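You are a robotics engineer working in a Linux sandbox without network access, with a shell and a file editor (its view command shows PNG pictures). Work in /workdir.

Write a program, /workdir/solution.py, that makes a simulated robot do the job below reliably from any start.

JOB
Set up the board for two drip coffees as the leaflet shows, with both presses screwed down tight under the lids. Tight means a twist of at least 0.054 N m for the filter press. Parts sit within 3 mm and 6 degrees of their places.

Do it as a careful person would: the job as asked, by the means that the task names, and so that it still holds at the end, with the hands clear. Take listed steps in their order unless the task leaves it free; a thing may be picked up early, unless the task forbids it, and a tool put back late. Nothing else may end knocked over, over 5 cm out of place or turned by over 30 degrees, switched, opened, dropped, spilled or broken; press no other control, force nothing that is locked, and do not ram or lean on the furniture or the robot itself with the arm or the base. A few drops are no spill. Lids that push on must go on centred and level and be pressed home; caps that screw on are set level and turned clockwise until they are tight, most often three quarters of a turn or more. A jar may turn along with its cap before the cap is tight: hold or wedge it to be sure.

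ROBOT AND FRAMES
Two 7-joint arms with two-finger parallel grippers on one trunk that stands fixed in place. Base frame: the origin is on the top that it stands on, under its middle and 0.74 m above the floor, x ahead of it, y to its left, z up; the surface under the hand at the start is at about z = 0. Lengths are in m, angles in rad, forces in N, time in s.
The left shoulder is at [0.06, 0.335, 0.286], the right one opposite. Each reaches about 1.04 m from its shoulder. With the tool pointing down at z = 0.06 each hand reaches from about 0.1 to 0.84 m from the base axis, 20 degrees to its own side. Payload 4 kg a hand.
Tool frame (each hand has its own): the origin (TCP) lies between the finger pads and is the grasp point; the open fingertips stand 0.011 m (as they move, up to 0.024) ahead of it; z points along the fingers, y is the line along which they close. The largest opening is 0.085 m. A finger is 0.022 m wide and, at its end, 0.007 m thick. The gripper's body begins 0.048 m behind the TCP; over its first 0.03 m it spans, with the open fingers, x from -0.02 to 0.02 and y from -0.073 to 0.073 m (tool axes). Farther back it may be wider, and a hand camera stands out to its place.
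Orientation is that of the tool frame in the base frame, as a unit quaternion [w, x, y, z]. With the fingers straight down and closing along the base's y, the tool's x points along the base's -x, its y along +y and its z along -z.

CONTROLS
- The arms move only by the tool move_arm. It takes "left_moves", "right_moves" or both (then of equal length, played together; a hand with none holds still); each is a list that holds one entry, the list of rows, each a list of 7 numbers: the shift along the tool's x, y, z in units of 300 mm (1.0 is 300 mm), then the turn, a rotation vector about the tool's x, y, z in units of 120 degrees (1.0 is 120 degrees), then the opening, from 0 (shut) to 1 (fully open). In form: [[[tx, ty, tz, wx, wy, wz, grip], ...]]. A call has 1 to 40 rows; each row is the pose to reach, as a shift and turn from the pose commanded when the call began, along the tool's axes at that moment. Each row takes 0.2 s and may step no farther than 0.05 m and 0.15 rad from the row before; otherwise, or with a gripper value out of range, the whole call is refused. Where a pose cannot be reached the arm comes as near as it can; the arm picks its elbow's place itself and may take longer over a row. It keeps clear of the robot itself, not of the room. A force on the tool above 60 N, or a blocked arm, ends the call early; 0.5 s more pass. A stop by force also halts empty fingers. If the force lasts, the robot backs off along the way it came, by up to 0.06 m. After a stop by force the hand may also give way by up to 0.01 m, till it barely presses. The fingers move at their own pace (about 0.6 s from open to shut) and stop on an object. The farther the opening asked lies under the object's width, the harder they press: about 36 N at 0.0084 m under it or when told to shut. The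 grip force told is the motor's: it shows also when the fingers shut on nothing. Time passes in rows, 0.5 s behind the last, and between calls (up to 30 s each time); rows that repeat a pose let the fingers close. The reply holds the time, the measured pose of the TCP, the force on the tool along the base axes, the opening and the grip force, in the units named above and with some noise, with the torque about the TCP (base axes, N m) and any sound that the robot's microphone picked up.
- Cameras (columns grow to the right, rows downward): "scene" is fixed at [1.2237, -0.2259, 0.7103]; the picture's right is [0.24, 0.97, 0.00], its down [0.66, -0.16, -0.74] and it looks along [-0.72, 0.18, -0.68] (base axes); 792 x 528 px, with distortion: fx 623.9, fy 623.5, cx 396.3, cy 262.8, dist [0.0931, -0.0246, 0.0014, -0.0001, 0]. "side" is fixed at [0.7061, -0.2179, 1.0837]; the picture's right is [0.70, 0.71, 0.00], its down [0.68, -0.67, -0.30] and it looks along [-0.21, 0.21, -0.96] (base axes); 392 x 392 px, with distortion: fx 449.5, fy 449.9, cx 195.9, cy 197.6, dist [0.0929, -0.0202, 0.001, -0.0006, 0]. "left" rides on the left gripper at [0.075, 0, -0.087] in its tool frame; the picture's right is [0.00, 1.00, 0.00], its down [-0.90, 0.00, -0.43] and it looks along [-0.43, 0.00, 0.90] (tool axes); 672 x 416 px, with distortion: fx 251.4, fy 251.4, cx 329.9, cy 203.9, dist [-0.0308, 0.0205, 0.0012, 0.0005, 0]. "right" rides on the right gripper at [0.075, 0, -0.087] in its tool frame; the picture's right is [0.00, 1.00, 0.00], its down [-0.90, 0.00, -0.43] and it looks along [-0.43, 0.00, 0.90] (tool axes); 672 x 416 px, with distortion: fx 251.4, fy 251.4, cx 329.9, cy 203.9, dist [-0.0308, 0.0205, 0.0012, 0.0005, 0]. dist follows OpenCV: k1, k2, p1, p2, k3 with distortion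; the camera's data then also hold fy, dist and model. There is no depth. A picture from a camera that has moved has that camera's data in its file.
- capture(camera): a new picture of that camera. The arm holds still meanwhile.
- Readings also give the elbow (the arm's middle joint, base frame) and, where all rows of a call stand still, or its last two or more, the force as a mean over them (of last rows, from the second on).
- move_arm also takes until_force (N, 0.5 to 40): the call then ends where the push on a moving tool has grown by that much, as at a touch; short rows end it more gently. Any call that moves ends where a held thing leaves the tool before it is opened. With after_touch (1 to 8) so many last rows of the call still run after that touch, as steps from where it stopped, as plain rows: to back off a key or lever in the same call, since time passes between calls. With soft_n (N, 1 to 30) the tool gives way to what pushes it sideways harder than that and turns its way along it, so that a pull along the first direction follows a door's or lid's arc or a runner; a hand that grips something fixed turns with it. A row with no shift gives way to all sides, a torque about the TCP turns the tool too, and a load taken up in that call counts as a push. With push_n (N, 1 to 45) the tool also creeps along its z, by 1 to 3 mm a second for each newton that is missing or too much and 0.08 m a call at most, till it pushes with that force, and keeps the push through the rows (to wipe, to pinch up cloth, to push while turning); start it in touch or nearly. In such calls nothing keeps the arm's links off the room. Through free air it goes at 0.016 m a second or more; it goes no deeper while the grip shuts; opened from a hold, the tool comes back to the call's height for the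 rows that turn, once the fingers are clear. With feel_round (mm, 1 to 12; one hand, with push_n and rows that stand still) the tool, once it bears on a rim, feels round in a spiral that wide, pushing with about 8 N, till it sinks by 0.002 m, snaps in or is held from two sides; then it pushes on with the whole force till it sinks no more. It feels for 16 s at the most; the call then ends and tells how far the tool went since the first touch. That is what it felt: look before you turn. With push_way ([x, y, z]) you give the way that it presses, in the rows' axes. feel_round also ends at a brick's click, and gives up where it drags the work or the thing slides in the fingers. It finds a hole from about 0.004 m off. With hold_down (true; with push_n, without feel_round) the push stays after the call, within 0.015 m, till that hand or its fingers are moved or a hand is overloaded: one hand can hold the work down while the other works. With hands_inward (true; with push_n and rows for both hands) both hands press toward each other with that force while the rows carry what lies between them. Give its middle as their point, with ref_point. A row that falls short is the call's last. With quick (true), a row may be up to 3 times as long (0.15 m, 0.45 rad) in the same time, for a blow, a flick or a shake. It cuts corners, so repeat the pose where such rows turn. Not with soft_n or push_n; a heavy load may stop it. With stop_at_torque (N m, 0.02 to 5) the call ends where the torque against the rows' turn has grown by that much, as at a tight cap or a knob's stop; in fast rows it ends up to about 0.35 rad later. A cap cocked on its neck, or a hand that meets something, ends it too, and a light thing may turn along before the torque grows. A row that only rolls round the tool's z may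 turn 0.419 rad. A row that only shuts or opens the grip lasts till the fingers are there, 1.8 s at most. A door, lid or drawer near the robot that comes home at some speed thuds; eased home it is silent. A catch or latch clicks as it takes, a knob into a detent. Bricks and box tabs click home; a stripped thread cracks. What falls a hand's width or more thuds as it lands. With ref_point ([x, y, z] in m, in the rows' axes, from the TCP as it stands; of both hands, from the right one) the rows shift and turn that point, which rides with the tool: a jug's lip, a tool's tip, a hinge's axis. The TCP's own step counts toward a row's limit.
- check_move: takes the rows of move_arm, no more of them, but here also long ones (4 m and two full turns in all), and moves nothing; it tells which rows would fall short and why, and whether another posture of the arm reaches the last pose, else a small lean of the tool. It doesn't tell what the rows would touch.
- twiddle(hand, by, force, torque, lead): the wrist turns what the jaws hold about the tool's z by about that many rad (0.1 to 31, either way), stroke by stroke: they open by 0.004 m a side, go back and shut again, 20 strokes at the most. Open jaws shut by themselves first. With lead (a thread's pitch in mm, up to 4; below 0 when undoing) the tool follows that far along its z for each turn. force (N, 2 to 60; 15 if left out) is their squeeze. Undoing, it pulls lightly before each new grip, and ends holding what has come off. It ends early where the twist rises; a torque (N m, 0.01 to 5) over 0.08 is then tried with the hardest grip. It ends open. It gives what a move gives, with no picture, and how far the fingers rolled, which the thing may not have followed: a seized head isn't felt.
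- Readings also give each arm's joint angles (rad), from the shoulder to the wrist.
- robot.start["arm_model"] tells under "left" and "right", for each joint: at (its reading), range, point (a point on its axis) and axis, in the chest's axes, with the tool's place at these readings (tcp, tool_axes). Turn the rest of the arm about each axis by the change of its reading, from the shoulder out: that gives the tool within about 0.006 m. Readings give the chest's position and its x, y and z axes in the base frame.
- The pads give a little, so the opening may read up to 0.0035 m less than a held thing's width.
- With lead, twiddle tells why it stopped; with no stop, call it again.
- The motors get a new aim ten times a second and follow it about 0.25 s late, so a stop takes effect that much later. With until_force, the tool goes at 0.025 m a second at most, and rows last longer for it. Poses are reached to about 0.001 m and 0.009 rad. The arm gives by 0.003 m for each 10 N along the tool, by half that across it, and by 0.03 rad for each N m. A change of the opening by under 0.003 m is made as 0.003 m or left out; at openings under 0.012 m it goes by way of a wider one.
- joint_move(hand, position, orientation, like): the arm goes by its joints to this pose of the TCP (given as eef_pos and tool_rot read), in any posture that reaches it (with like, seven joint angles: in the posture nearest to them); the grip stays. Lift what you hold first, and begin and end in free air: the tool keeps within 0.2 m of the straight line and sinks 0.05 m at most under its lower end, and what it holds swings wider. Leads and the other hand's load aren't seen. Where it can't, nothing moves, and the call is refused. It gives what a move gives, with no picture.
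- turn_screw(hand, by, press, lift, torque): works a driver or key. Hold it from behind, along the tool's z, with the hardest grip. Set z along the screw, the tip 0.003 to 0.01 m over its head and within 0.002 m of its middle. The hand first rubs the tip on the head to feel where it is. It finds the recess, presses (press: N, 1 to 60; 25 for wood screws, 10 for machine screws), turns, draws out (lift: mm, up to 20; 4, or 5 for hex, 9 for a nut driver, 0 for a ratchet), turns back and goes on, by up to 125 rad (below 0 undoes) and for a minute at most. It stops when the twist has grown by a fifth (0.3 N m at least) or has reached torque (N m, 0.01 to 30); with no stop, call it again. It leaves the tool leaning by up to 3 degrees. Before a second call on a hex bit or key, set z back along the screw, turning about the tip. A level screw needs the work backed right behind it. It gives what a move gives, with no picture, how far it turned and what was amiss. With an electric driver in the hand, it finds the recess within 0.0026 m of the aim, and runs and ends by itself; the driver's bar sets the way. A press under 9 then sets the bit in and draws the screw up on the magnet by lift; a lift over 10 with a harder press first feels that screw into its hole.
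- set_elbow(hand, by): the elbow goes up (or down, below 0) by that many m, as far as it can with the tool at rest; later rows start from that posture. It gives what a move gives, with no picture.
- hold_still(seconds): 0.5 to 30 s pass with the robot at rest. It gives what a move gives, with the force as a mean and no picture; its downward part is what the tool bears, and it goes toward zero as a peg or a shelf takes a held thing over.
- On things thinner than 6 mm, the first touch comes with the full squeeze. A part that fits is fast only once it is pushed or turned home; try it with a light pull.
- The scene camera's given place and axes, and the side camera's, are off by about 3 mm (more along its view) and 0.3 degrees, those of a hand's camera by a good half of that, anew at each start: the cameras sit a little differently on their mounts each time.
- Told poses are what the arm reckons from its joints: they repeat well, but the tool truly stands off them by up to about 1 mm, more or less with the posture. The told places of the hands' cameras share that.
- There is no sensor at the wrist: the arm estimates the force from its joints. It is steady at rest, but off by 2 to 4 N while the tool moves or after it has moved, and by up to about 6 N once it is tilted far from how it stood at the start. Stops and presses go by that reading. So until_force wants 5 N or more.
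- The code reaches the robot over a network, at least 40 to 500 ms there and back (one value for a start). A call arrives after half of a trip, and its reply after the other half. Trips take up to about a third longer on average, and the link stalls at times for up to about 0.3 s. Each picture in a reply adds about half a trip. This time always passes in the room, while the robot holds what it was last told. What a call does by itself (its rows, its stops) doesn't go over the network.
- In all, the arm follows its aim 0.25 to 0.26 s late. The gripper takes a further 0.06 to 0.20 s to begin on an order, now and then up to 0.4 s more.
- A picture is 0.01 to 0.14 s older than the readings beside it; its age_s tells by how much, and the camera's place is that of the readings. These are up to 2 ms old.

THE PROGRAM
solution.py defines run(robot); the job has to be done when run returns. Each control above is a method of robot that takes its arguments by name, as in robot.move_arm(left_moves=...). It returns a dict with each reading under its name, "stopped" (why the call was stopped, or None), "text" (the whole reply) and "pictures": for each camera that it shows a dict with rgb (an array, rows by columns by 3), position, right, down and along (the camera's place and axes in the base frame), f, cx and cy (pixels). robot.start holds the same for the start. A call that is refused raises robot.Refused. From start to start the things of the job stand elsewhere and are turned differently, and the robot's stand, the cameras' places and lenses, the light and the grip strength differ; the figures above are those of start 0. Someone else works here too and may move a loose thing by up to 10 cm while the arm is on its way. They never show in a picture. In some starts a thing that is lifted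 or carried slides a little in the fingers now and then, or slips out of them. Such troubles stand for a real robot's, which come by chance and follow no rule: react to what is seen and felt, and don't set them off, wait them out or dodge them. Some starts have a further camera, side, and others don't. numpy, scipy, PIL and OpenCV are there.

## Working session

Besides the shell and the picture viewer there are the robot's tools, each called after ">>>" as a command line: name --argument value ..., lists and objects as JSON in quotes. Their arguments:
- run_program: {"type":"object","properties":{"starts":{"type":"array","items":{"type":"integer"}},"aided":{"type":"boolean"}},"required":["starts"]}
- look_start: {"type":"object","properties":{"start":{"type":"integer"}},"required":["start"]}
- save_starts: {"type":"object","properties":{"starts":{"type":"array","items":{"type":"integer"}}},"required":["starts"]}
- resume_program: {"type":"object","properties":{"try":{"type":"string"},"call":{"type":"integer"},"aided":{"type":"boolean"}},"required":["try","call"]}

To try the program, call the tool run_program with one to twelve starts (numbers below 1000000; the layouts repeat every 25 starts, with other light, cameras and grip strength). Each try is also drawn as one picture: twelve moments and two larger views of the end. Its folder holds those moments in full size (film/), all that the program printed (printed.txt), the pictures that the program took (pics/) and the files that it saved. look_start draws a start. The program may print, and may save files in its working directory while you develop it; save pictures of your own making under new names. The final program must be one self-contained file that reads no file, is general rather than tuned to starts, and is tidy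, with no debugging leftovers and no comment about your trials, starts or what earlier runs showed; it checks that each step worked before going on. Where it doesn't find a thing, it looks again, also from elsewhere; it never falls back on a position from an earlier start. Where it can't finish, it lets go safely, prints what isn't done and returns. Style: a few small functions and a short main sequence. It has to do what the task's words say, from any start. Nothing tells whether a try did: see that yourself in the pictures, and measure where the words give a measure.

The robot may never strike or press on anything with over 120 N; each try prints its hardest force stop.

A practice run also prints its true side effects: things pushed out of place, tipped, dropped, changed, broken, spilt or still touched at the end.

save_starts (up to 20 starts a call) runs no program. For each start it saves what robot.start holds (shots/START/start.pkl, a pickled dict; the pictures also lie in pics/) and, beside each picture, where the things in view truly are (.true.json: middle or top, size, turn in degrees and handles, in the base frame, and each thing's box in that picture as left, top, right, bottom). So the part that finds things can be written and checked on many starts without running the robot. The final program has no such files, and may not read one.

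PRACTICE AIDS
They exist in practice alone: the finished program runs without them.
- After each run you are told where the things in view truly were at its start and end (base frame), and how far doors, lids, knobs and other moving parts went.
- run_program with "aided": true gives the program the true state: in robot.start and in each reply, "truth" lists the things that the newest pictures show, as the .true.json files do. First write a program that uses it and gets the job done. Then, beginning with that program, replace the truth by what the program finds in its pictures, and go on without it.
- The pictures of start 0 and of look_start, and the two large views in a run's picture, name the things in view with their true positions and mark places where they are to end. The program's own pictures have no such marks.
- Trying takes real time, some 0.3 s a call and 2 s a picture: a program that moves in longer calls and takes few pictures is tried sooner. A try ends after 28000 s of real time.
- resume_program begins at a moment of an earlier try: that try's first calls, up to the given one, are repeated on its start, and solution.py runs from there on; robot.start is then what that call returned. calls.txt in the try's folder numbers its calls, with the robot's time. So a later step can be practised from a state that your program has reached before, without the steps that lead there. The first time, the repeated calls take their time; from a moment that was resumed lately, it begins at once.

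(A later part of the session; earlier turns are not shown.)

```bash
cd /workdir && head -c 28000 dev/p4_skills.py
```

```text
# ---------------------------------------------------------------- looking around

def look(arm):
    return View(arm.robot.capture(camera=arm.side)["pictures"][arm.side], arm.mount)


def fixed_views(robot):
    names = [name for name in robot.start["pictures"] if name not in SHOULDERS]
    return [View(robot.capture(camera=name)["pictures"][name]) for name in names]


def overlook(arm, point, turn=0.0, distance=0.44):
    """A view from above with the point in its middle."""
    turns, tilts = np.mgrid[-0.9:0.91:0.3, 0:1.1:0.15].reshape(2, -1)
    poses = np.stack(np.broadcast_arrays(*point, arm.azimuth(point) + turns, tilts), -1)
    poses[:, :3] -= tool_axes(poses) @ (LENS + distance * SIGHT)
    arm.travel(arm.rank(poses[:, None], abs(tilts - 0.4) + 0.3 * abs(turns - turn), hand_balls(FULL_OPENING)))
    if arm.opening < FULL_OPENING:
        arm.grip(FULL_OPENING)
    return look(arm)


def overlooks(arm, aims, distance):
    """Views of those points, each given with a turn, that the arm can get to."""
    views = []
    for point, turn in aims:
        with suppress(Trouble):
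            views.append(overlook(arm, point, turn, distance))
    return views


def look_down(arm, slot, heading=None):
    """A close view from straight above a slot of the board, at about the given heading."""
    point = arm.table.recess(slot) + [0, 0, arm.table.top(slot) + (0.135 if arm.load else 0.08)]
    headings = arm.azimuth(point) + np.linspace(-1.9, 1.9, 39)
    poses = np.c_[point - ASIDE * direction(headings), headings, 0 * headings]
    costs = abs(wrap(headings - (arm.aim[3] if heading is None else heading)))
    arm.travel(arm.rank(poses[:, None], costs, arm.balls()))
    return look(arm)


def calibrate(arm):
    """Find the board, and how the hand camera sits from its recesses seen from several sides."""
    table, pictures = arm.table, []
    views = [overlook(arm, table.recess(0))] + fixed_views(arm.robot)
    table.leaflet, table.board = find_leaflet(views), find_board(views)
    for slot, height, turn in BOARD_VIEWS:
        turns = np.linspace(-1.5, 1.5, 16)
        point = table.recess(slot) + [0, 0, height]
        poses = np.stack(np.broadcast_arrays(*point, arm.azimuth(point) + turns, 0), -1)
        arm.travel(arm.rank(poses[:, None], abs(turns - turn), arm.balls()))
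        pictures.append(look(arm).picture)
    arm.mount, table.board = fit_mount(pictures, table.board)


def follow_board(arm):
    """Find the board again, and measure its place by what shows in its outer slots."""
    table = arm.table
    table.move_board(find_board([look(arm)] + fixed_views(arm.robot)))
    first, last = (sight_seat(look_down(arm, slot), table, slot) for slot in (-1, 1))
    table.move_board(np.r_[(first + last)[:2] / 2, np.arctan2(*(last - first)[1::-1])])


def examine(main, spot):
    """Look at a spot from close by for a part that the table lacks, standing or fallen over."""
    table = main.table
    arm = min(main, main.other, key=lambda arm: abs(np.linalg.norm(spot - SHOULDERS[arm.side]) - 0.6))
    views = overlooks(arm, [(spot, turn) for turn in (-0.8, 0, 0.8)], 0.26)
    add_parts(table, [s for view in views for s in sightings(view, spot[2])], 0.25)
    fits = [find_fallen(views, name, spot) for name in FALLS if views and table.lacks(name)]
    margin, part = max(fits, key=lambda fit: fit[0], default=(0, None))
    if margin > 0 and table.could_bear(part.foot, 0.005):
        table.parts.append(part)


def find_again(main, part):
    """Look for a part that may have moved a little."""
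    main.table.parts.remove(part)
    examine(main, part.foot)
    if main.table.lacks(part.name):
        raise Trouble(f"a {part.name} is not where it was")


def survey(main):
    """Look the table over from both hands; while parts lack, from other places and from close by."""
    table, views, seen = main.table, [], []
    for shift, turn, least in ((0, 0, 0.18), (0.13, 0.6, 0.3), (-0.13, -0.6, 0.42)):
        along = np.linspace(-0.45, 0.45, 4) + shift + CHANCE.uniform(-0.02, 0.02)
        aims = [(point, turn) for point in table.spots(np.array([along, np.full(4, -0.3)]))]
        new = overlooks(main, aims, 0.44) + overlooks(main.other, aims, 0.44)
        views += new
        seen += [sighting for view in new for sighting in sightings(view)]
        table.leaflet = find_leaflet(new + fixed_views(main.robot))
        table.parts = [p for p in table.parts if p.slot is not None]
        add_parts(table, seen, least)
        table.free_points += [p.foot for p in table.parts]
        if not any(map(table.lacks, KINDS)):
            return
    for spot in [*odd_spots(views, table), *on_table(table.board, MARGINS)]:
        if any(map(table.lacks, KINDS)):
            examine(main, spot)
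    table.free_points += [p.foot for p in table.parts]


# ---------------------------------------------------------------- picking and placing

def open_for(part):
    return min(part.kind.width + 0.022, 0.08)


def ways_in(goals):
    """For each goal: poses on the ways to it, along the tool and from above, and the goal."""
    return np.stack([backed_off(goals, HOVER), goals + UP * HOVER, goals + UP * HOVER / 2,
                     backed_off(goals, HOVER / 2), goals], 1)


def standing_grasps(arm, part, tilts):
    """Poses that hold a standing part, and their costs."""
    turn, tilt = (a.ravel() for a in np.meshgrid(np.arange(-1.8, 1.81, 0.12), tilts))
    headings = arm.azimuth(part.foot) + turn
    tips = tip_height(part, headings)
    costs = 3 * abs(tilt) + (0.2 + abs(tilt)) * abs(turn) + 40 * (tips - part.kind.tips)
    return grasp_poses(part, part.foot, headings, tilt, tips), costs


def righting_tilt(fall, turn, tilt):
    """The tilt at which a fallen part will stand, and whether the tool can take it.

    The part is held at tilt, with its foot along the heading (turn 0) or against it (turn pi).
    """
    tilt = tilt - fall.turn * np.sign(np.cos(turn))
    return tilt, (TILT_LIMITS[0] < tilt) & (tilt < TILT_LIMITS[1]) & (abs(np.sin(turn)) < 0.2)


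def fallen_grasps(part):
    """Poses that hold a fallen part across its waist, and their costs."""
    fall = part.kind
    turns = np.add.outer([0, np.pi], np.linspace(-0.3, 0.3, 5))
    turn, tilt = (a.ravel() for a in np.meshgrid(turns, np.linspace(*TILT_LIMITS, 18)))
    waists = np.broadcast_arrays(*part.foot + [0, 0, fall.width / 2 * np.sin(fall.lean)], part.yaw + turn, tilt)
    end, able = righting_tilt(fall, turn, tilt)
    costs = np.where(able, 2 + abs(tilt + end - 0.2), 6 + abs(tilt)) + 4 * abs(np.sin(turn))
    return backed_off(np.stack(waists, -1), finger_lead(fall.width) - PAST_WAIST), costs


def grasps(arm, part, tilts=(0.0,)):
    """The ways in which the arm can pick the part up, the best first."""
    goals, costs = fallen_grasps(part) if part.fallen else standing_grasps(arm, part, tilts)
    return arm.rank(ways_in(goals), costs, hand_balls(open_for(part)), part.foot)


def approach(arm, part, tilts):
    """Look at the part from close by. Return the pose in which to grip it; None if it is gone."""
    arm.opening = open_for(part)
    for _ in range(3):
        *_, heading, tilt = goal = arm.travel(grasps(arm, part, tilts))[-1]
        arm.grip(open_for(part))
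        if part.fallen:
            return goal
        foot, tips = part.foot, tip_height(part, heading)
        try:
            sight(look(arm), part, 0.015)
        except Trouble:
            break
        if np.linalg.norm(part.foot - foot) < 0.008 and tip_height(part, heading) == tips:
            return grasp_poses(part, part.foot, heading, tilt, tips)
    return None


def pick(arm, part, tilts=(0.0,)):
    """Grip the part, if it is still there once the fingers are around it. Tell whether it is lifted."""
    if (goal := approach(arm, part, tilts)) is None:
        return False
    arm.go(backed_off(goal, HOVER - 0.015))
    if arm.move(goal, step=0.006, until_force=10) and (
            part.fallen or locate(look(arm), part.kind.rings, part.foot, 0.004) is not None):
        arm.grip(0)
    if not arm.holds(part):
        arm.grip(open_for(part))
        arm.go(backed_off(goal, HOVER))
        return False
    arm.load, arm.load_tilt = part, goal[4]
    arm.load_offset = (part.foot - goal[:3]) @ tool_axes(goal) * [1, 0, 1]
    arm.table.parts.remove(part)
    part.yaw -= goal[3]
    arm.go(goal + UP * HOVER, step=0.02)
    return True


def carrying_poses(arm, foot, headings):
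    """Poses in which the held part stands upright at foot."""
    poses = np.stack(np.broadcast_arrays(*np.moveaxis(foot, -1, 0), headings, arm.load_tilt), -1)
    poses[..., :3] -= tool_axes(poses) @ arm.load_offset
    return poses


def carried_foot(arm, pose):
    return pose[:3] + tool_axes(pose) @ arm.load_offset


def put_down(arm, foot, heading, slot=None):
    """Lower the held part till it bears. If that is where it should, centre it and let go.

    A part that slips out on the way down is taken to lie below, till a look tells otherwise.
    """
    part, goal = arm.load, carrying_poses(arm, foot, heading)
    entry, centre = (0.012, foot) if slot is None else (arm.table.top(slot) - foot[2], arm.table.recess(slot))
    if (arm.move([goal + UP * HOVER, goal + UP * (entry + 0.03)], step=0.03)
            and arm.move(goal + UP * (entry + 0.009), step=0.01)):
        arm.move(goal - UP * 0.012, step=0.0015, until_force=6)
    miss = arm.pose() - goal
    if arm.holds(part):
        if not -0.0105 < miss[2] < np.clip(entry - 0.0025, 0.007, 0.012):
            arm.go(goal + UP * HOVER, step=0.02)
            raise Trouble(f"a {part.name} did not go into its place")
        arm.move(arm.aim + np.r_[(centre - foot - miss[:3])[:2], 0, 0, 0], step=0.001)
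        arm.grip(open_for(part))
    part.foot, part.slot, part.yaw = foot, slot, part.yaw + heading
    arm.table.parts.append(part)
    arm.load = None
    arm.go(goal + UP * HOVER, step=0.02)


def free_spots(arm, main):
    """Ways to set the held part down in the open, the best where the main arm can pick it up."""
    table, part = arm.table, arm.load
    spots = table.spots(np.mgrid[-0.45:0.46:0.03, -0.5:-0.15:0.03])
    gap = table.gap(spots + [0, 0, 0.01], part.kind.radius)
    reach = np.hypot(*(spots - SHOULDERS[main.side])[:, :2].T)
    costs = 3 * abs(reach - 0.45) + 30 * np.maximum(0.08 - gap, 0) + 5 * (abs(reach - 0.48) > 0.18)
    costs += 0.4 * CHANCE.random(len(costs))
    spots, costs = spots[gap > 0.025], costs[gap > 0.025]
    turns = np.linspace(-1.5, 1.5, 7)
    goals = carrying_poses(arm, spots[:, None], arm.azimuth(spots)[:, None] + turns).reshape(-1, 5)
    costs = (costs[:, None] + 0.3 * abs(turns)).ravel()
    return arm.rank(ways_in(goals)[:, 1:], costs, hand_balls(open_for(part)))


def set_aside(arm, ranked):
    """Set the held part down on the table by the best of these ways."""
    goal = arm.travel(ranked)[-1]
    put_down(arm, carried_foot(arm, goal), goal[3])


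def lay_down(arm, main):
    """Lay the fallen part in the hand down where it is easiest to stand up, and look at it."""
    def cost(way):
        goal = way[1][-1]
        laid = replace(part, foot=carried_foot(arm, goal), yaw=part.yaw + goal[3])
        return 0.1 * way[0] + min([9] + [c for either in (arm, arm.other) for c, _ in grasps(either, laid)])

    part, ways = arm.load, free_spots(arm, main)
    set_aside(arm, sorted((ways[i] for i in CHANCE.permutation(len(ways))[:60]), key=cost))
    find_again(main, part)


def stand_up(arm, main):
    """Set the fallen part in the hand on its foot, or else lay it down where that can be done."""
    part, fall, lying = arm.load, arm.load.kind, (arm.load_tilt, arm.load_offset)
    tilt, able = righting_tilt(fall, part.yaw, arm.load_tilt)
    lean = fall.lean - fall.turn
    height = fall.waist * np.cos(lean) + fall.rings[0][0] * np.sin(lean)
    waist = UP[:3] * (finger_lead(fall.width) - PAST_WAIST)
    arm.load_tilt, arm.load_offset = tilt, waist - height * tool_axes(np.r_[0, 0, 0, 0, tilt])[2]
    if able and (ways := free_spots(arm, main)):
        set_aside(arm, ways)
        part.fallen = False
    else:
        arm.load_tilt, arm.load_offset = lying
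        lay_down(arm, main)


def sweeps(arm, part):
    """Ways to push a hemmed-in part towards the open with shut fingertips, the best first."""
    table = arm.table
    angle, turn, tilt = CHANCE.uniform((0, -1.8, -0.5), (2 * np.pi, 1.8, 0.9), (1500, 3)).T[..., None]
    tips = part.foot + direction(angle) * np.linspace(-0.06, 0.06, 5)[:, None] + [0, 0, 0.012]
    poses = np.stack(np.broadcast_arrays(*np.moveaxis(tips, -1, 0), arm.azimuth(part.foot) + turn, tilt), -1)
    poses = backed_off(np.hstack([poses[:, :1] + UP * HOVER, poses]), finger_lead(0))
    ahead = part.foot + direction(angle) * [[0.05], [0.1], [0.15]]
    gaps = np.minimum(table.gap(ahead, 0, skip=part.foot), 0.06).mean(1)
    astray = np.linalg.norm(ahead[:, -1] - table.spots(np.array([0, -0.3])), axis=1)
    return arm.rank(poses, 5 * astray - 60 * gaps + 0.5 * abs(tilt[:, 0]), hand_balls(0), part.foot)


def sweep(main, part):
    """Push a part that no hand can get around away from what hems it in, and look at it."""
    choices = [(ranked, arm) for arm in (main, main.other) if (ranked := sweeps(arm, part))]
    if not choices:
        raise Trouble(f"a {part.name} is out of reach")
    ranked, arm = min(choices, key=lambda choice: choice[0][0][0])
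    way = arm.travel(ranked)
    arm.grip(0)
    arm.move(way[1:], step=0.006, until_force=10)
    part.foot = part.foot + 0.75 * (arm.aim - way[1])[:3] * [1, 1, 0]
    arm.go(arm.aim + UP * HOVER, step=0.02)
    find_again(main, part)


def pickups(main, parts):
    """Which arm can pick up which of these parts at which tilts, each choice with its cost."""
    return [(ranked[0][0] + 0.3 * (arm is not main) + 3 * (tilts is TILTS), arm, part, tilts)
            for part in parts for arm, tilts in ((main, (0.0,)), (main, TILTS), (main.other, TILTS))
            if (tilts is TILTS or not part.fallen) and (ranked := grasps(arm, part, tilts))]


def fetch(main, name):
    """Take a loose part upright into the main hand.

    One that is far off is first brought nearer, a fallen one stood up, a hemmed-in one freed.
    """
    table = main.table
    for _ in range(8):
        wanted = table.loose(name)
        near = [p for p in table.loose() if any(np.linalg.norm(p.foot - w.foot) < 0.11 for w in wanted)]
        if not wanted:
            break
        if not (choices := pickups(main, wanted) or pickups(main, near)):
            sweep(main, wanted[0])
            continue
        _, arm, part, tilts = min(choices, key=lambda choice: choice[0])
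        if not pick(arm, part, tilts):
            find_again(main, part)
        elif part.fallen:
            stand_up(arm, main)
        elif tilts is TILTS or part not in wanted:
            set_aside(arm, free_spots(arm, main))
        else:
            return
    raise Trouble(f"there is no {name} within reach")


def seatings(arm, foot):
    """Ways to bring the held part to foot; a chamber with its handles along the board."""
    turns = np.arange(-1.9, 1.91, 0.1)
    headings, costs = arm.azimuth(foot) + turns, 0.3 * abs(turns)
    if arm.load.name == "chamber":
        miss = wrap(headings + arm.load.yaw - arm.table.board[2], np.pi)
        headings, costs = headings - miss * (abs(miss) < 0.1), costs + 20 * abs(miss) * (abs(miss) >= 0.1)
    return arm.rank(ways_in(carrying_poses(arm, foot, headings)), costs, hand_balls(open_for(arm.load)), foot)


def seat(arm, slot):
    """Look at what is to take the held part in a slot, and set the part on it."""
    table, height = arm.table, [0, 0, arm.load.kind.seat]
    for _ in range(3):
        ranked, offset = seatings(arm, table.recess(slot) + height), np.inf
        view = look_down(arm, slot, ranked[0][1][0, 3] if ranked else None)
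        with suppress(Trouble):
            offset = sight_seat(view, table, slot) - table.recess(slot)
        if np.linalg.norm(offset) < 0.0045:
            return put_down(arm, table.recess(slot) + offset + height, arm.travel(ranked)[0, 3], slot)
        follow_board(arm)
    raise Trouble("the board does not stay put")


def askew(table, chamber):
    """The turn that would bring a chamber's handles in line with the board."""
    return wrap(table.board[2] - chamber.yaw, np.pi)


def sits_well(arm, part):
    """Look whether an assembled part is centred in its slot, and a chamber in line."""
    view = look_down(arm, part.slot)
    if locate(view, part.kind.rings, part.foot, 0.012) is None:
        arm.table.parts.remove(part)
    sight(view, part, 0.012)
    offset = np.linalg.norm((part.foot - arm.table.recess(part.slot))[:2])
    return offset < 0.0022 and (part.name != "chamber" or abs(askew(arm.table, part)) < 0.065)


# ---------------------------------------------------------------- screwing

def roll_range(arm, point):
    """Middle and width of the range of headings through which the hand can roll on a knob."""
    headings = arm.azimuth(point) + np.linspace(-1.9, 1.9, 39)
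    joints = posture(arm.side, np.stack(np.broadcast_arrays(*point[:2], RIM_GRIP, headings, 0), -1))
    blocked = np.flatnonzero(np.r_[True, arm.room(joints, hand_balls(0.03), point) < 0.012, True])
    widest = np.diff(blocked).argmax()
    if blocked[widest + 1] - blocked[widest] < 9:
        raise Trouble("there is no room to turn a press")
    low, high = headings[blocked[widest]], headings[blocked[widest + 1] - 2]
    return (low + high) / 2, high - low


def reach_knob(arm, pose, opening):
    """Bring the fingers down to a press's knob."""
    if arm.opening != opening:
        arm.grip(opening)
    arm.travel([(0, np.array([pose + UP * 0.025, pose]))])
    arm.go(pose, step=0.006, until_force=10)


def twist(arm, angle, force):
    """Turn clockwise while pushing down. The push bends the arm outwards, which is made up for."""
    spot, idle = arm.aim, arm.reading("force")[2]
    for _ in range(9):
        lacking = force + idle - arm.reading("force")[2]
        if lacking < 1.5:
            break
        depth = min(lacking / STIFFNESS, 0.004)
        shift = 0.3 * depth * direction(arm.azimuth(spot)) + 0.7 * (arm.pose() - spot)[:3]
        arm.go(arm.aim - [*shift[:2], depth, 0, 0], step=0.002)
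    arm.go(arm.aim - angle * (TURN + UP * LEAD / (2 * np.pi)))
    arm.go(np.r_[spot[:2], arm.pose()[2] + 0.0005, arm.aim[3:]], step=0.003)


def turned_along(arm, chamber, heading):
    """Lift the hand off the knob and see how far the chamber has gone round with it."""
    before = chamber.yaw
    arm.go(arm.aim + UP * 0.025, step=0.015)
    sight(look_down(arm, chamber.slot, heading), chamber, 0.008)
    return (before - chamber.yaw + 0.4) % np.pi - 0.4


def turn_knob(arm, slot, angle, lean):
    """Grip the knob, set the chamber straight by it (but for lean), and screw the press in.

    Return the turn that was made and how much of it the chamber went along with.
    """
    table = arm.table
    chamber, press = table.stack(slot)[-2:]
    middle, width = roll_range(arm, chamber.foot)
    angle = min(angle, width - 0.2, 2.4)
    start = middle + angle / 2
    heading = np.clip(start - askew(table, chamber) - lean, middle - width / 2, middle + width / 2)
    reach_knob(arm, np.r_[chamber.foot[:2], RIM_GRIP, heading, 0], 0.03)
    arm.grip(0)
    if not arm.holds(press):
        if not press.turned:
            table.parts.remove(press)
        raise Trouble("the grip missed a press")
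    arm.go(np.r_[table.recess(slot)[:2], RIM_GRIP, start, 0], step=0.002)
    chamber.yaw += start - heading
    if angle:
        twist(arm, angle, 6)
    arm.grip(0.03)
    followed = turned_along(arm, chamber, start)
    press.turned += angle - followed
    return angle, followed


def tighten(arm, chamber):
    """Twist the knob with shut fingertips pressed hard on its top.

    Under that push the chamber only turns along at well over the twist that counts as tight.
    Return how far it did.
    """
    middle, _ = roll_range(arm, chamber.foot)
    reach_knob(arm, np.r_[chamber.foot[:2], KNOB_TOP + finger_lead(0) + 0.0015, middle + 0.5, 0], 0)
    twist(arm, 1.0, 23)
    return turned_along(arm, chamber, middle)


def screw_down(arm, slot):
    """Screw the press in till it takes the chamber along, tighten it, and set both straight."""
    chamber, press = arm.table.stack(slot)[-2:]
    sight(look_down(arm, slot), chamber, 0.008)
    for _ in range(50):
        if press.strained > 0.05:
            turn_knob(arm, slot, 0, 0)
            if sits_well(arm, chamber):
                return
            continue
        angle = max(THREAD - 0.4 - press.turned, 0.16, press.turned - THREAD - 0.5)
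        angle, followed = turn_knob(arm, slot, angle, 0.07)
        if followed > 0.07 + 0.03 * angle:
            turn_knob(arm, slot, 0, 0.07)
            press.strained += tighten(arm, chamber)
    raise Trouble("a press does not come tight")


# ---------------------------------------------------------------- the job

def install(main, name, slot):
    """Put a part of this name in its slot, and again if it does not sit well."""
    for _ in range(4):
        part = next((p for p in main.table.stack(slot) if p.name == name), None)
        if part is None:
            fetch(main, name)
        elif name == "press":
            return screw_down(main, slot)
        elif sits_well(main, part):
            return
        elif not pick(main, part):
            continue
        seat(main, slot)
    raise Trouble(f"a {name} does not sit well")


def free_hands(main):
    """Stand down whatever is still held, and draw the fingers clear of everything."""
    for arm in (main, main.other):
        if arm.load and arm.holds(arm.load):
            set_aside(arm, free_spots(arm, main))
        elif not arm.resting:
            arm.load = None
            arm.grip(min(arm.reading("gripper_width") + 0.015, FULL_OPENING))
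            arm.move(arm.aim + UP * np.clip(0.21 - arm.aim[2], 0, 0.05))


def persist(task, main, *details):
    """Do a task. After trouble, free the hands, look around anew and begin it again."""
    for attempt in range(8):
        try:
            if attempt:
                free_hands(main)
                survey(main)
            return task(main, *details)
        except (Trouble, main.robot.Refused) as trouble:
            print("Trouble:", trouble)
    raise Trouble("there was too much trouble")


def set_up(robot):
    """Both arms and a first idea of the table. Return the arm that suits the board best."""
    views = [View(picture) for picture in robot.start["pictures"].values()]
    free_points = [np.zeros(3), *SHOULDERS.values()] + [np.array(robot.start[f"{s}_eef_pos"]) for s in SHOULDERS]
    table = Table(find_leaflet(views), find_board(views), free_points)
    left, right = Arm(robot, "left", table), Arm(robot, "right", table)
    left.other, right.other = right, left
    ends = np.array([table.recess(-1), table.recess(1)])
    return min(left, right, key=lambda arm: abs(np.hypot(*(ends - SHOULDERS[arm.side])[:, :2].T) - 0.47).max())


def run(robot):
    main, steps = set_up(robot), list(STEPS)
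    try:
        main.other.unfold()
        main.unfold()
        persist(calibrate, main)
        persist(survey, main)
        while steps:
            persist(install, main, *steps[0])
            steps.pop(0)
    except (Trouble, robot.Refused) as trouble:
        print(f"Stopped, as {trouble}. Not done:", ", ".join(name for name, _ in steps))
        with suppress(Trouble, robot.Refused):
            free_hands(main)
    with suppress(Trouble, robot.Refused):
        main.rest()
```

```bash
cd /workdir && tail -c +28001 dev/p4_skills.py
```

```text
(no output)
```

```bash
cd /workdir && ls runs | tail -20; cat dev/pv.py; cat dev/mock.py; cat dev/x_r5.py; cat mkf.sh; cat dev/ed.py
```

```text
040_start110
040_start111
041_start105
042_start105
043_start105
044_start105
045_start105
046_start105
047_start112
047_start113
047_start114
047_start115
047_start116
047_start117
047_start118
047_start119
047_start120
047_start121
047_start122
047_start123
import sys,json,cv2,glob,numpy as np
sys.path.insert(0,'/workdir')
def names(run): return sorted((f.split('/')[-1][:-4] for f in glob.glob(f'/workdir/runs/{run}/pics/*.png')),key=lambda n:int(n.split('_')[0]))
def pic(run,n):
    j=json.load(open(f'/workdir/runs/{run}/pics/{n}.json')); j={k:np.array(v) if isinstance(v,list) else v for k,v in j.items()}
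    j['rgb']=np.ascontiguousarray(cv2.imread(f'/workdir/runs/{run}/pics/{n}.png')[...,::-1]); return j
def sheet(run,sel,cols=3,size=(504,312),crop=None,out='/workdir/v/a.png'):
    ims=[]
    for n in sel:
        im=cv2.imread(f'/workdir/runs/{run}/pics/{n}.png')
        if crop: im=im[crop[2]:crop[3],crop[0]:crop[1]]
        im=cv2.resize(im,size,interpolation=cv2.INTER_CUBIC); cv2.putText(im,n,(5,20),0,0.7,(0,255,255),2); ims.append(im)
    while len(ims)%cols: ims.append(ims[0]*0)
    cv2.imwrite(out,np.vstack([np.hstack(ims[i:i+cols]) for i in range(0,len(ims),cols)]))
import sys,pickle,numpy as np,importlib.util,time
sys.path.insert(0,'/workdir')
from lay import truth
from scipy.spatial.transform import Rotation as Rot
def load(path=__import__('os').environ.get('SOL','/workdir/solution.py')):
    sp=importlib.util.spec_from_file_location('sol',path); m=importlib.util.module_from_spec(sp); sp.loader.exec_module(m); return m
class Mock:
    class Refused(Exception): pass
    def __init__(s,i,S,slip=0,seed=0):
        s.S=S; s.st=pickle.load(open(f'/workdir/shots/{i}/start.pkl','rb')); T=truth(i); s.rng=np.random.default_rng(seed); s.slip=slip
        s.fix={t['name'].split()[-1]:np.array([*t['centre'][:2],np.radians(t['yaw'])]) for t in T if t['name'].split()[-1] in('board','leaflet')}
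        s.T=[dict(name=t['name'].split()[-1],foot=np.array([*t['centre'][:2],0.]),yaw=np.radians(t['yaw']),turn=0) for t in T if t['name'].split()[-1] in S.KINDS]
        s.p={h:np.array(s.st[h+'_eef_pos']) for h in('left','right')}
        s.R={h:Rot.from_quat(np.roll(s.st[h+'_tool_rot'],-1)) for h in s.p}; s.w={h:0.085 for h in s.p}; s.held={h:None for h in s.p}; s.t=0; s.F={h:0 for h in s.p}; s.depth={h:0 for h in s.p}; s.calls=0
        s.start={**s.st,**s.reply()}; s.start['pictures']=s.st['pictures']
        class View:
            def __init__(v,p,m=None): v.picture=p
        S.View=View; S.find_leaflet=lambda v:s.fix['leaflet'].copy(); S.find_board=lambda v:s.fix['board'].copy(); S.fit_mount=lambda p,b:(np.zeros(6),s.fix['board'].copy())
        S.sightings=lambda v,level=0:[S.Sighting(t['name'],t['foot'].copy(),1,t['foot']+[0,0,1]) for t in s.T if t['foot'][2]<0.005 and not t.get('fallen')]
        def locate(v,rings,guess,reach):
            if rings is S.RECESS: c=list(S.on_table(s.fix['board'],[(k*0.085,0,0.02) for k in(-1,0,1)]))
            else: c=[t['foot'] for t in s.T if S.KINDS[t['name']].rings is rings]
            f=min(c,key=lambda f:np.linalg.norm(f-guess))
            return np.r_[f[:2],guess[2]] if np.linalg.norm((f-guess)[:2])<reach else None
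        S.locate=locate
        S.handle_yaw=lambda v,foot:min((t for t in s.T if t['name']=='chamber'),key=lambda t:np.linalg.norm(t['foot']-foot))['yaw']%np.pi
    def reply(s,stopped=None,text=''):
        s.calls+=1
        r={'stopped':stopped,'text':text,'time_s':round(s.t,1),'pictures':{k:{} for k in('left','right','scene','side')}}
        for h in s.p: r.update({h+'_eef_pos':(s.p[h]+[0,0,s.depth[h]]).tolist(),h+'_tool_rot':np.roll(s.R[h].as_quat(),1).tolist(),h+'_gripper_width':s.w[h],h+'_gripper_force':36,h+'_force':[0,0,s.depth[h]*2000]})
        for h in s.p:
            a=s.R[h].as_matrix(); hd=np.arctan2(a[0,1],-a[1,1]); pose=np.r_[s.p[h],hd,np.arctan2(a[:,2]@s.S.direction(hd),-a[2,2])]
            r[h+'_joint angles']=np.insert(s.S.posture(h,pose[None])[0]*s.S.JOINT_SENSES[h],2,0).tolist(); r[h+'_elbow']=s.S.limbs(h,s.S.posture(h,pose[None]))[0][0].tolist()
        return r
    def topple(s,names):
        S=s.S
        for n in names:
            t=[u for u in s.T if u['name']==n][s.rng.integers(2)]
            tb=S.Table(s.fix['leaflet'],s.fix['board'],[],[S.Part(u['name'],u['foot'],fallen=u.get('fallen',False)) for u in s.T if u is not t])
            c=t['foot']+np.c_[s.rng.normal(size=(300,2))*np.linspace(0.05,0.15,300)[:,None],np.zeros(300)]
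            rel=(c-s.fix['leaflet']*[1,1,0])@S.direction(s.fix['leaflet'][2]+np.pi/2)
            t['foot']=c[np.argmax((tb.gap(c,S.FALLS[n].radius)>0.0)&(rel<-0.1)&(rel>-0.56))]; t['fallen']=True; t['yaw']=s.rng.uniform(-np.pi,np.pi)
        S.odd_spots=lambda v,tb:[u['foot'].copy() for u in s.T if u.get('fallen')]
        def ff(v,name,spot):
            u=min(s.T,key=lambda u:np.linalg.norm(u['foot']-spot)); return (1 if u['name']==name else -1),S.Part(name,u['foot']*[1,1,0],u['yaw'],fallen=True)
        S.find_fallen=ff
    def set_elbow(s,hand,by): print('ELBOW'); return s.reply()
    def capture(s,camera): return s.reply()
    def check_move(s,**kw):
        assert len(list(kw.values())[0][0])<=40; s.calls+=1
        return {'text':''}
    def carry(s,h,p,R):
        p0,R0=s.p[h],s.R[h]; t=s.held[h]; M=R*R0.inv(); dy=M.as_rotvec()[2]; s.p[h],s.R[h]=p,R
        pr=[u for u in s.T if u['name']=='press' and u.get('in') and np.hypot(*(u['foot']-p)[:2])<0.012]
        top=0.173 if s.w[h]==0 and not t else s.S.RIM_GRIP-0.0005
        s.depth[h]=max(0,top-p[2]) if pr and (t is pr[0] or s.w[h]==0) else 0
        if pr and (t is pr[0] or s.depth[h]>0.005):
            u=pr[0]; free=min(-dy*0.99,8*np.pi-u['turn']) if s.depth[h]>0.001 else 0
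            u['turn']+=free; u['in']['yaw']+=(dy+free)*(1 if t else 0.25)
        elif t:
            hd=lambda R:np.arctan2(R.as_matrix()[0,1],-R.as_matrix()[1,1])
            t['foot']=p+M.apply(t['foot']-p0); t['yaw']+=hd(R)-hd(R0) if t.get('fallen') else dy
            if t.get('fallen'): t['axis']=M.apply(t['axis'])
            if t['foot'][2]>0.05 and not t.get('fallen') and s.rng.random()<s.slip:
                tb=s.S.Table(s.fix['leaflet'],s.fix['board'],[],[s.S.Part(u['name'],u['foot']) for u in s.T if u is not t])
                c=p*[1,1,0]+np.c_[s.rng.normal(size=(300,2))*np.linspace(0,0.15,300)[:,None],np.zeros(300)]
                t['foot']=c[np.argmax(tb.gap(c,s.S.KINDS[t['name']].radius)>0.01)]; s.held[h]=None; s.w[h]=0; print('SLIP',t['name'],t['foot'].round(2)); return True
    def joint_move(s,hand,position,orientation,like):
        s.t+=2
        if s.carry(hand,np.array(position),Rot.from_quat(np.roll(orientation,-1))): return s.reply('left','commanded pose is now the measured one')
        return s.reply()
    def move_arm(s,until_force=None,**kw):
        (k,(rows,)),=kw.items(); h=k[:-6]; rows=np.array(rows,float); assert len(rows)<=40
        z=np.vstack([np.zeros(7),rows]); d=np.diff(z,axis=0)
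        assert np.linalg.norm(d[:,:3],axis=1).max()*0.3<=0.0501,('step',np.linalg.norm(d[:,:3],axis=1).max()*0.3)
        RR=Rot.from_rotvec(z[:,3:6]*np.radians(120)); assert (RR[:-1].inv()*RR[1:]).magnitude().max()<=0.15
        assert 0<=rows[:,6].min() and rows[:,6].max()<=1
        s.t+=0.2*len(rows)+0.7
        p0,R0=s.p[h],s.R[h]; p=p0+R0.apply(rows[-1,:3]*0.3); R=R0*RR[-1]; stopped=None; t=s.held[h]
        if t and until_force: p=p+[0,0,0.012]; stopped='force'
        if s.carry(h,p,R): return s.reply('left','commanded pose is now the measured one')
        g=rows[-1,6]*0.085
        if g<0.001 and not t and s.w[h]>0:
            c=[u for u in s.T if np.hypot(*(u['foot']-p)[:2])<0.03 and p[2]<u['foot'][2]+s.S.KINDS[u['name']].height+0.018+0.01*u.get('fallen',0) and not (u.get('in') and p[2]>0.1705)]
            u=max(c,key=lambda u:u['foot'][2]+s.S.KINDS[u['name']].height+u.get('fallen',0)) if c else None
            s.held[h]=u; s.w[h]=s.S.KINDS[u['name']].width if u else 0
            if u and u.get('fallen'):
                f=s.S.FALLS[u['name']]; s.w[h]=f.width; u['foot']=u['foot']*[1,1,0]+[0,0,f.width/2*np.sin(f.lean)]; u['axis']=np.cos(f.lean)*np.r_[0,0,1]-np.sin(f.lean)*s.S.direction(u['yaw'])
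        elif g>0.001:
            if t and t['name']=='press' and t['foot'][2]>0.09: t['in']=min((u for u in s.T if u['name']=='chamber'),key=lambda u:np.linalg.norm(u['foot']-t['foot']))
            if t and t.get('fallen'):
                lean=np.degrees(np.arccos(t['axis'][2])); print('RELEASE',t['name'],round(lean),t['foot'].round(3)); t['fallen']=lean>50; t['foot']=t['foot']*[1,1,0]
            s.held[h]=None; s.w[h]=g; s.depth[h]=0
        return s.reply(stopped)
if __name__=='__main__':
    import io,contextlib,os
    os.chdir('/workdir'); slip=float(os.environ.get('SLIP',0))
    for i in map(int,sys.argv[1:]):
        S=load(); m=Mock(i,S,slip,int(os.environ.get('SEED',0))+i); ev=[]
        if os.environ.get('FALL'): m.topple(os.environ['FALL'].split())
        op=S.pick
        def pk(arm,part,tilts=(0.0,)):
            f=part.foot.copy()
            try: return op(arm,part,tilts)
            finally:
                q=arm.pose()
                if len(tilts)>1: ev.append(f'{part.name[:2]}:{arm.side[0]}{np.degrees(q[4]):.0f}')
        S.pick=pk
        orr=S.roll_range; seen=set()
        def rr(a,p): r=orr(a,p); seen.add(f'{a.side[0]}roll{r[1]:.1f}'); return r
        S.roll_range=rr
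        buf=io.StringIO(); t=time.time()
        try:
            with contextlib.redirect_stdout(buf): S.run(m)
        except Exception as e:
            import traceback; traceback.print_exc()
        out=buf.getvalue()
        print(i,'sim',round(m.t),'calls',m.calls,f'{time.time()-t:.0f}s',' '.join(ev),seen,'slips',out.count('SLIP'),'done',sum(u['foot'][2]>0.005 for u in m.T),[round(np.degrees(u['turn'])) for u in m.T if u['name']=='press'],flush=True)
        for l in out.split('\n'):
            if ('Trouble' in l and not (slip and ('stopped on its way' in l or 'did not go' in l))) or 'Stopped' in l or 'RELEASE' in l or len(sys.argv)==2 or ('survey' in l and not slip): print('    ',l[:150])

_r0=run; DEPTH=[]
def run(robot):
    np.set_printoptions(precision=3,suppress=True,linewidth=200)
    r=robot.start
    table=Table(np.array([0.441,0.318,np.radians(2)]),np.array([0.503,-0.044,np.radians(-1)]),[np.zeros(3),np.array([1.0,0,0]),np.array([0.1,0,0]),*SHOULDERS.values()])
    for n,x,y in [('plate',0.078,0.143),('chamber',0.291,-0.01),('lid',0.442,0.11),('plate',0.753,-0.209),('chamber',0.983,-0.137),('lid',0.887,0.092),('press',0.141,-0.2),('press',0.611,0.093)]: table.parts.append(Part(n,np.array([x,y,0])))
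    table.parts+=[Part('tin',np.array([0.502,-0.043,0.012]),slot=0),Part('glass',np.array([0.417,-0.043,0.012]),slot=-1)]
    L,R=Arm(robot,'left',table),Arm(robot,'right',table); L.other,R.other=R,L
    L.resting=True; L.rest_pose=L.pose(); R.opening=0
    for A in (L,R):
        def wrapsw(A,osw):
            def swing(j,h=3):
                try: DEPTH.append(h); osw(j,h)
                except robot.Refused as e: raise
            return swing
        A.swing=wrapsw(A,A.swing)
    R.rest()
    examine(R,np.array([0.149,0.042,0])); g=table.loose('glass')[0]; print(g)
    print('pick',pick(R,g,TILTS))
    R.rest()
    for like,pos,rot in [([0.405,0.382,0.035,1.976,1.101,-0.038,-0.052],[0.6161,-0.1007,0.2381],[0.12,0.692,0.607,0.371])]:
        try: R.swing(np.array([0.1,0.3,1.7,-0.7,0.5,0.]))
        except robot.Refused: pass
        R.reply=robot.joint_move(hand='right',position=pos,orientation=rot,like=like); R.aim=R.pose(); R.resting=False

    def back():
        try: R.reply=robot.joint_move(hand='right',position=pos,orientation=rot,like=like); R.aim=R.pose(); return True
        except robot.Refused: return False
    q0=np.delete(R.reading('joint angles'),2)*JOINT_SENSES['right']; print('q0',q0,'load',R.load_tilt,R.load.yaw)
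    def axes(q): return limbs('right',q[None])[3][0]
    tg=np.array([0.086,0.384,1.325,-1.648,-0.456,1.091])

    T=np.array([[0.086, 0.384, 1.325, -1.648, -0.456, 1.091], [0.0, 0.0, 1.04, 0.0, 0.53, 0.0], [0.1, 0.3, 1.7, -0.7, 0.5, 0.0], [0.363, 0.384, 1.97, -0.97, -0.019, -0.086], [0.462, 0.205, 1.645, -1.512, 0.355, 0.122], [-0.037, 0.131, 1.825, -0.703, -0.021, 1.538], [0.569, 0.362, 1.637, -0.714, -0.475, 1.504], [-0.168, 0.264, 1.563, -1.4, 0.198, 1.128], [0.516, 0.211, 1.681, -1.522, 0.243, 1.341], [0.461, 0.443, 1.744, -0.814, 0.376, -0.923], [0.465, 0.031, 1.893, -1.074, -0.175, -0.586], [0.358, 0.064, 1.489, -0.253, 0.231, -0.141], [-0.112, 0.102, 1.405, -0.595, -0.262, 0.245], [0.352, 0.25, 1.219, -0.037, -0.402, -1.175], [0.205, 0.393, 1.416, 0.86, 0.036, -1.123], [0.572, 0.201, 1.416, 1.11, -0.526, 0.747], [-0.05, 0.196, 1.359, 1.092, -0.154, 1.519], [0.399, 0.221, 1.338, 1.296, -0.676, -0.629], [-0.14, 0.481, 1.636, 0.876, 0.041, 0.357], [-0.173, 0.093, 1.757, 0.226, -0.478, 1.446], [-0.077, 0.255, 1.28, 0.696, -0.313, -1.171], [0.563, 0.398, 1.754, 1.104, 0.614, -1.528], [0.031, 0.049, 1.817, 0.482, 0.149, -1.491], [-0.027, 0.207, 1.567, 1.23, -0.257, -1.531], [0.461, 0.031, 1.234, 1.482, 0.355, -0.519], [-0.094, 0.193, 1.455, 1.198, -0.114, -1.337], [0.305, 0.308, 1.179, 0.984, 0.402, 1.329], [0.317, 0.473, 1.464, 0.817, -0.608, -1.068], [0.022, 0.275, 1.652, -0.003, -0.106, 0.242], [0.017, 0.288, 1.875, -0.745, -0.304, 1.038], [-0.043, 0.122, 1.595, 0.071, -0.029, 0.132], [-0.029, 0.389, 1.4, 1.321, 0.021, -0.628], [-0.06, 0.243, 1.489, 0.394, -0.002, -1.482], [0.466, 0.026, 1.895, 1.001, 0.594, 0.526], [-0.072, 0.221, 1.545, 0.423, -0.166, 0.562], [-0.037, 0.177, 1.639, -0.232, -0.528, 1.491]])
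    for q in T:
        DEPTH.clear(); a=R.joints()
        try: R.swing(q); ok=True
        except robot.Refused: ok=False
        except Trouble: print('slipped'); break
        print('OK' if ok else 'FAIL',DEPTH,a.round(2),q.round(2),axes(a)[2].round(2),axes(q)[2].round(2))
cd /workdir; cat dev/p0_head.py dev/p1_geom.py dev/p2_vision.py dev/p3_arm.py dev/p4_skills.py | python3 -c "
import sys,re; s=sys.stdin.read().rstrip()+'\n'; s=re.sub(r'\n{4,}','\n\n\n',s); open('solution.py','w').write(s)"; python3 -c "import ast;ast.parse(open('/workdir/solution.py').read())"; python3 -m pyflakes solution.py 2>/dev/null | head
def sub(f,a,b):
    f='/workdir/dev/'+{'0':'p0_head.py','1':'p1_geom.py','2':'p2_vision.py','3':'p3_arm.py','4':'p4_skills.py','9':'p9_dev.py'}.get(str(f),f)
    s=open(f).read(); assert s.count(a)==1,(f,a,s.count(a)); open(f,'w').write(s.replace(a,b))
```

```bash
cd /workdir && for s in 114 115 122; do echo == $s; ls runs/047_start$s; cat runs/047_start$s/printed.txt | head -30; wc -l runs/047_start$s/calls.txt; done
```

```text
== 114
calls.txt
film
film.png
pics
printed.txt
solution.py
Trouble: a chamber did not go into its place
Trouble: a chamber did not go into its place
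Trouble: a chamber did not go into its place
Trouble: a chamber did not go into its place
Trouble: a chamber did not go into its place
Trouble: a chamber did not go into its place
Trouble: a chamber did not go into its place
Trouble: a chamber did not go into its place
Stopped, as there was too much trouble. Not done: chamber, chamber, press, press, lid, lid
284 runs/047_start114/calls.txt
== 115
calls.txt
film
film.png
pics
printed.txt
solution.py
Trouble: a glass does not sit well
Trouble: a glass does not sit well
Trouble: a glass does not sit well
Trouble: a glass does not sit well
Trouble: a glass does not sit well
Trouble: a glass does not sit well
Trouble: a glass does not sit well
Trouble: a glass does not sit well
Stopped, as there was too much trouble. Not done: glass, plate, plate, chamber, chamber, press, press, lid, lid
852 runs/047_start115/calls.txt
== 122
calls.txt
film
film.png
pics
printed.txt
solution.py
Trouble: the left arm was stopped on its way
Trouble: the left arm was stopped on its way
Trouble: the right arm was stopped on its way
Trouble: the right arm was stopped on its way
Trouble: a press is not where it was
Trouble: a press is not where it was
Trouble: a press is not where it was
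Trouble: a press is not where it was
Trouble: a press is not where it was
Trouble: a press is not where it was
Trouble: a press is not where it was
Stopped, as there was too much trouble. Not done: press, press, lid, lid
1422 runs/047_start122/calls.txt
```

```bash
cd /workdir && grep -n "" runs/047_start114/calls.txt | sed -n 190,284p | cut -c1-220
```

```text
190:190 260.2 s capture
191:191 261.8 s move_arm
192:192 263.4 s move_arm
193:193 264.6 s move_arm
194:194 266.8 s joint_move
195:195 266.9 s check_move
196:196 266.9 s capture
197:197 268.0 s move_arm
198:198 268.1 s check_move
199:199 269.1 s move_arm
200:200 270.4 s move_arm
201:201 273.8 s move_arm
202:202 274.8 s move_arm
203:203 275.8 s move_arm
204:204 277.3 s move_arm
205:205 278.3 s move_arm
206:206 278.4 s check_move
207:207 278.5 s capture
208:208 280.3 s move_arm
209:209 282.5 s joint_move
210:210 283.4 s move_arm
211:211 283.5 s check_move
212:212 284.3 s move_arm
213:213 284.4 s capture
214:214 285.2 s move_arm
215:215 288.8 s move_arm
216:216 288.9 s capture
217:217 290.7 s move_arm
218:218 292.3 s move_arm
219:219 293.5 s move_arm
220:220 296.6 s joint_move
221:221 299.6 s joint_move
222:222 300.4 s move_arm
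223:223 300.5 s check_move
224:224 300.6 s capture
225:225 301.8 s move_arm
226:226 301.9 s check_move
227:227 302.9 s move_arm
228:228 304.1 s move_arm
229:229 306.5 s move_arm
230:230 307.9 s move_arm
231:231 309.2 s move_arm
232:232 312.8 s joint_move
233:233 314.0 s move_arm
234:234 314.1 s check_move
235:235 315.1 s move_arm
236:236 316.2 s move_arm
237:237 318.5 s move_arm
238:238 320.2 s move_arm
239:239 321.7 s move_arm
240:240 321.8 s check_move
241:241 322.8 s move_arm
242:242 324.0 s move_arm
243:243 326.4 s move_arm
244:244 327.9 s move_arm
245:245 329.2 s move_arm
246:246 329.3 s check_move
247:247 330.2 s move_arm
248:248 331.4 s move_arm
249:249 333.7 s move_arm
250:250 335.1 s move_arm
251:251 336.6 s move_arm
252:252 336.7 s check_move
253:253 337.7 s move_arm
254:254 338.9 s move_arm
255:255 341.4 s move_arm
256:256 342.9 s move_arm
257:257 344.2 s move_arm
258:258 344.3 s check_move
259:259 345.3 s move_arm
260:260 346.4 s move_arm
261:261 348.7 s move_arm
262:262 350.2 s move_arm
263:263 351.5 s move_arm
264:264 351.7 s check_move
265:265 352.6 s move_arm
266:266 353.9 s move_arm
267:267 356.1 s move_arm
268:268 357.6 s move_arm
269:269 359.1 s move_arm
270:270 359.2 s check_move
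271:271 360.2 s move_arm
272:272 361.4 s move_arm
273:273 363.1 s move_arm
274:274 364.5 s move_arm
275:275 365.9 s move_arm
276:276 365.9 s check_move
277:277 366.9 s move_arm
278:278 368.1 s move_arm
279:279 369.8 s move_arm
280:280 371.2 s move_arm
281:281 372.2 s move_arm
282:282 374.6 s joint_move
283:283 376.4 s joint_move
284:284 376.5 s check_move
```

```bash
cd /workdir && grep -n "" runs/047_start115/calls.txt | sed -n 60,190p | cut -c1-200
```

```text
60:60 118.6 s joint_move
61:61 120.2 s move_arm
62:62 120.6 s check_move
63:63 121.0 s capture
64:64 124.1 s joint_move
65:65 124.6 s check_move
66:66 125.2 s capture
67:67 128.4 s joint_move
68:68 128.9 s check_move
69:69 129.4 s capture
70:70 133.0 s joint_move
71:71 133.4 s check_move
72:72 133.9 s capture
73:73 137.5 s capture
74:74 138.1 s capture
75:75 147.9 s joint_move
76:76 151.0 s joint_move
77:77 152.7 s move_arm
78:78 153.1 s check_move
79:79 154.4 s move_arm
80:80 154.9 s capture
81:81 156.4 s move_arm
82:82 160.3 s move_arm
83:83 160.8 s capture
84:84 162.9 s move_arm
85:85 164.9 s move_arm
86:86 166.4 s move_arm
87:87 168.8 s joint_move
88:88 169.9 s move_arm
89:89 170.3 s check_move
90:90 171.6 s move_arm
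91:91 173.1 s move_arm
92:92 177.5 s move_arm
93:93 178.6 s move_arm
94:94 180.1 s move_arm
95:95 182.0 s move_arm
96:96 183.4 s move_arm
97:97 185.4 s joint_move
98:98 188.1 s joint_move
99:99 188.5 s check_move
100:100 191.4 s joint_move
101:101 193.1 s move_arm
102:102 193.5 s check_move
103:103 194.6 s move_arm
104:104 195.2 s capture
105:105 196.6 s move_arm
106:106 200.6 s move_arm
107:107 201.1 s capture
108:108 203.4 s move_arm
109:109 205.3 s move_arm
110:110 206.5 s move_arm
111:111 208.8 s joint_move
112:112 210.0 s move_arm
113:113 210.4 s check_move
114:114 210.8 s capture
115:115 212.4 s move_arm
116:116 212.8 s check_move
117:117 214.1 s move_arm
118:118 215.7 s move_arm
119:119 219.7 s move_arm
120:120 220.8 s move_arm
121:121 222.3 s move_arm
122:122 224.2 s move_arm
123:123 225.6 s move_arm
124:124 226.0 s check_move
125:125 226.4 s capture
126:126 228.8 s move_arm
127:127 231.3 s joint_move
128:128 232.5 s move_arm
129:129 232.9 s check_move
130:130 234.2 s move_arm
131:131 234.6 s capture
132:132 236.0 s move_arm
133:133 239.9 s move_arm
134:134 240.4 s capture
135:135 242.7 s move_arm
136:136 244.6 s move_arm
137:137 245.8 s move_arm
138:138 248.9 s joint_move
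139:139 250.1 s move_arm
140:140 250.6 s check_move
141:141 251.1 s capture
142:142 252.8 s move_arm
143:143 253.3 s check_move
144:144 254.6 s move_arm
145:145 256.2 s move_arm
146:146 260.2 s move_arm
147:147 261.3 s move_arm
148:148 262.7 s move_arm
149:149 264.8 s move_arm
150:150 266.2 s move_arm
151:151 266.6 s check_move
152:152 267.1 s capture
153:153 268.8 s move_arm
154:154 272.5 s joint_move
155:155 272.9 s check_move
156:156 276.6 s joint_move
157:157 278.2 s move_arm
158:158 278.7 s check_move
159:159 279.8 s move_arm
160:160 280.2 s capture
161:161 281.6 s move_arm
162:162 285.7 s move_arm
163:163 286.0 s capture
164:164 288.3 s move_arm
165:165 290.3 s move_arm
166:166 292.9 s move_arm
167:167 296.1 s joint_move
168:168 298.8 s joint_move
169:169 300.1 s move_arm
170:170 300.6 s check_move
171:171 302.0 s move_arm
172:172 303.5 s move_arm
173:173 307.9 s move_arm
174:174 309.1 s move_arm
175:175 310.6 s move_arm
176:176 312.7 s move_arm
177:177 314.1 s move_arm
178:178 317.3 s joint_move
179:179 319.6 s joint_move
180:180 320.0 s check_move
181:181 322.3 s joint_move
182:182 325.3 s joint_move
183:183 326.4 s move_arm
184:184 326.8 s check_move
185:185 328.0 s move_arm
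186:186 328.4 s capture
187:187 329.8 s move_arm
188:188 333.7 s move_arm
189:189 334.1 s capture
190:190 336.4 s move_arm
```

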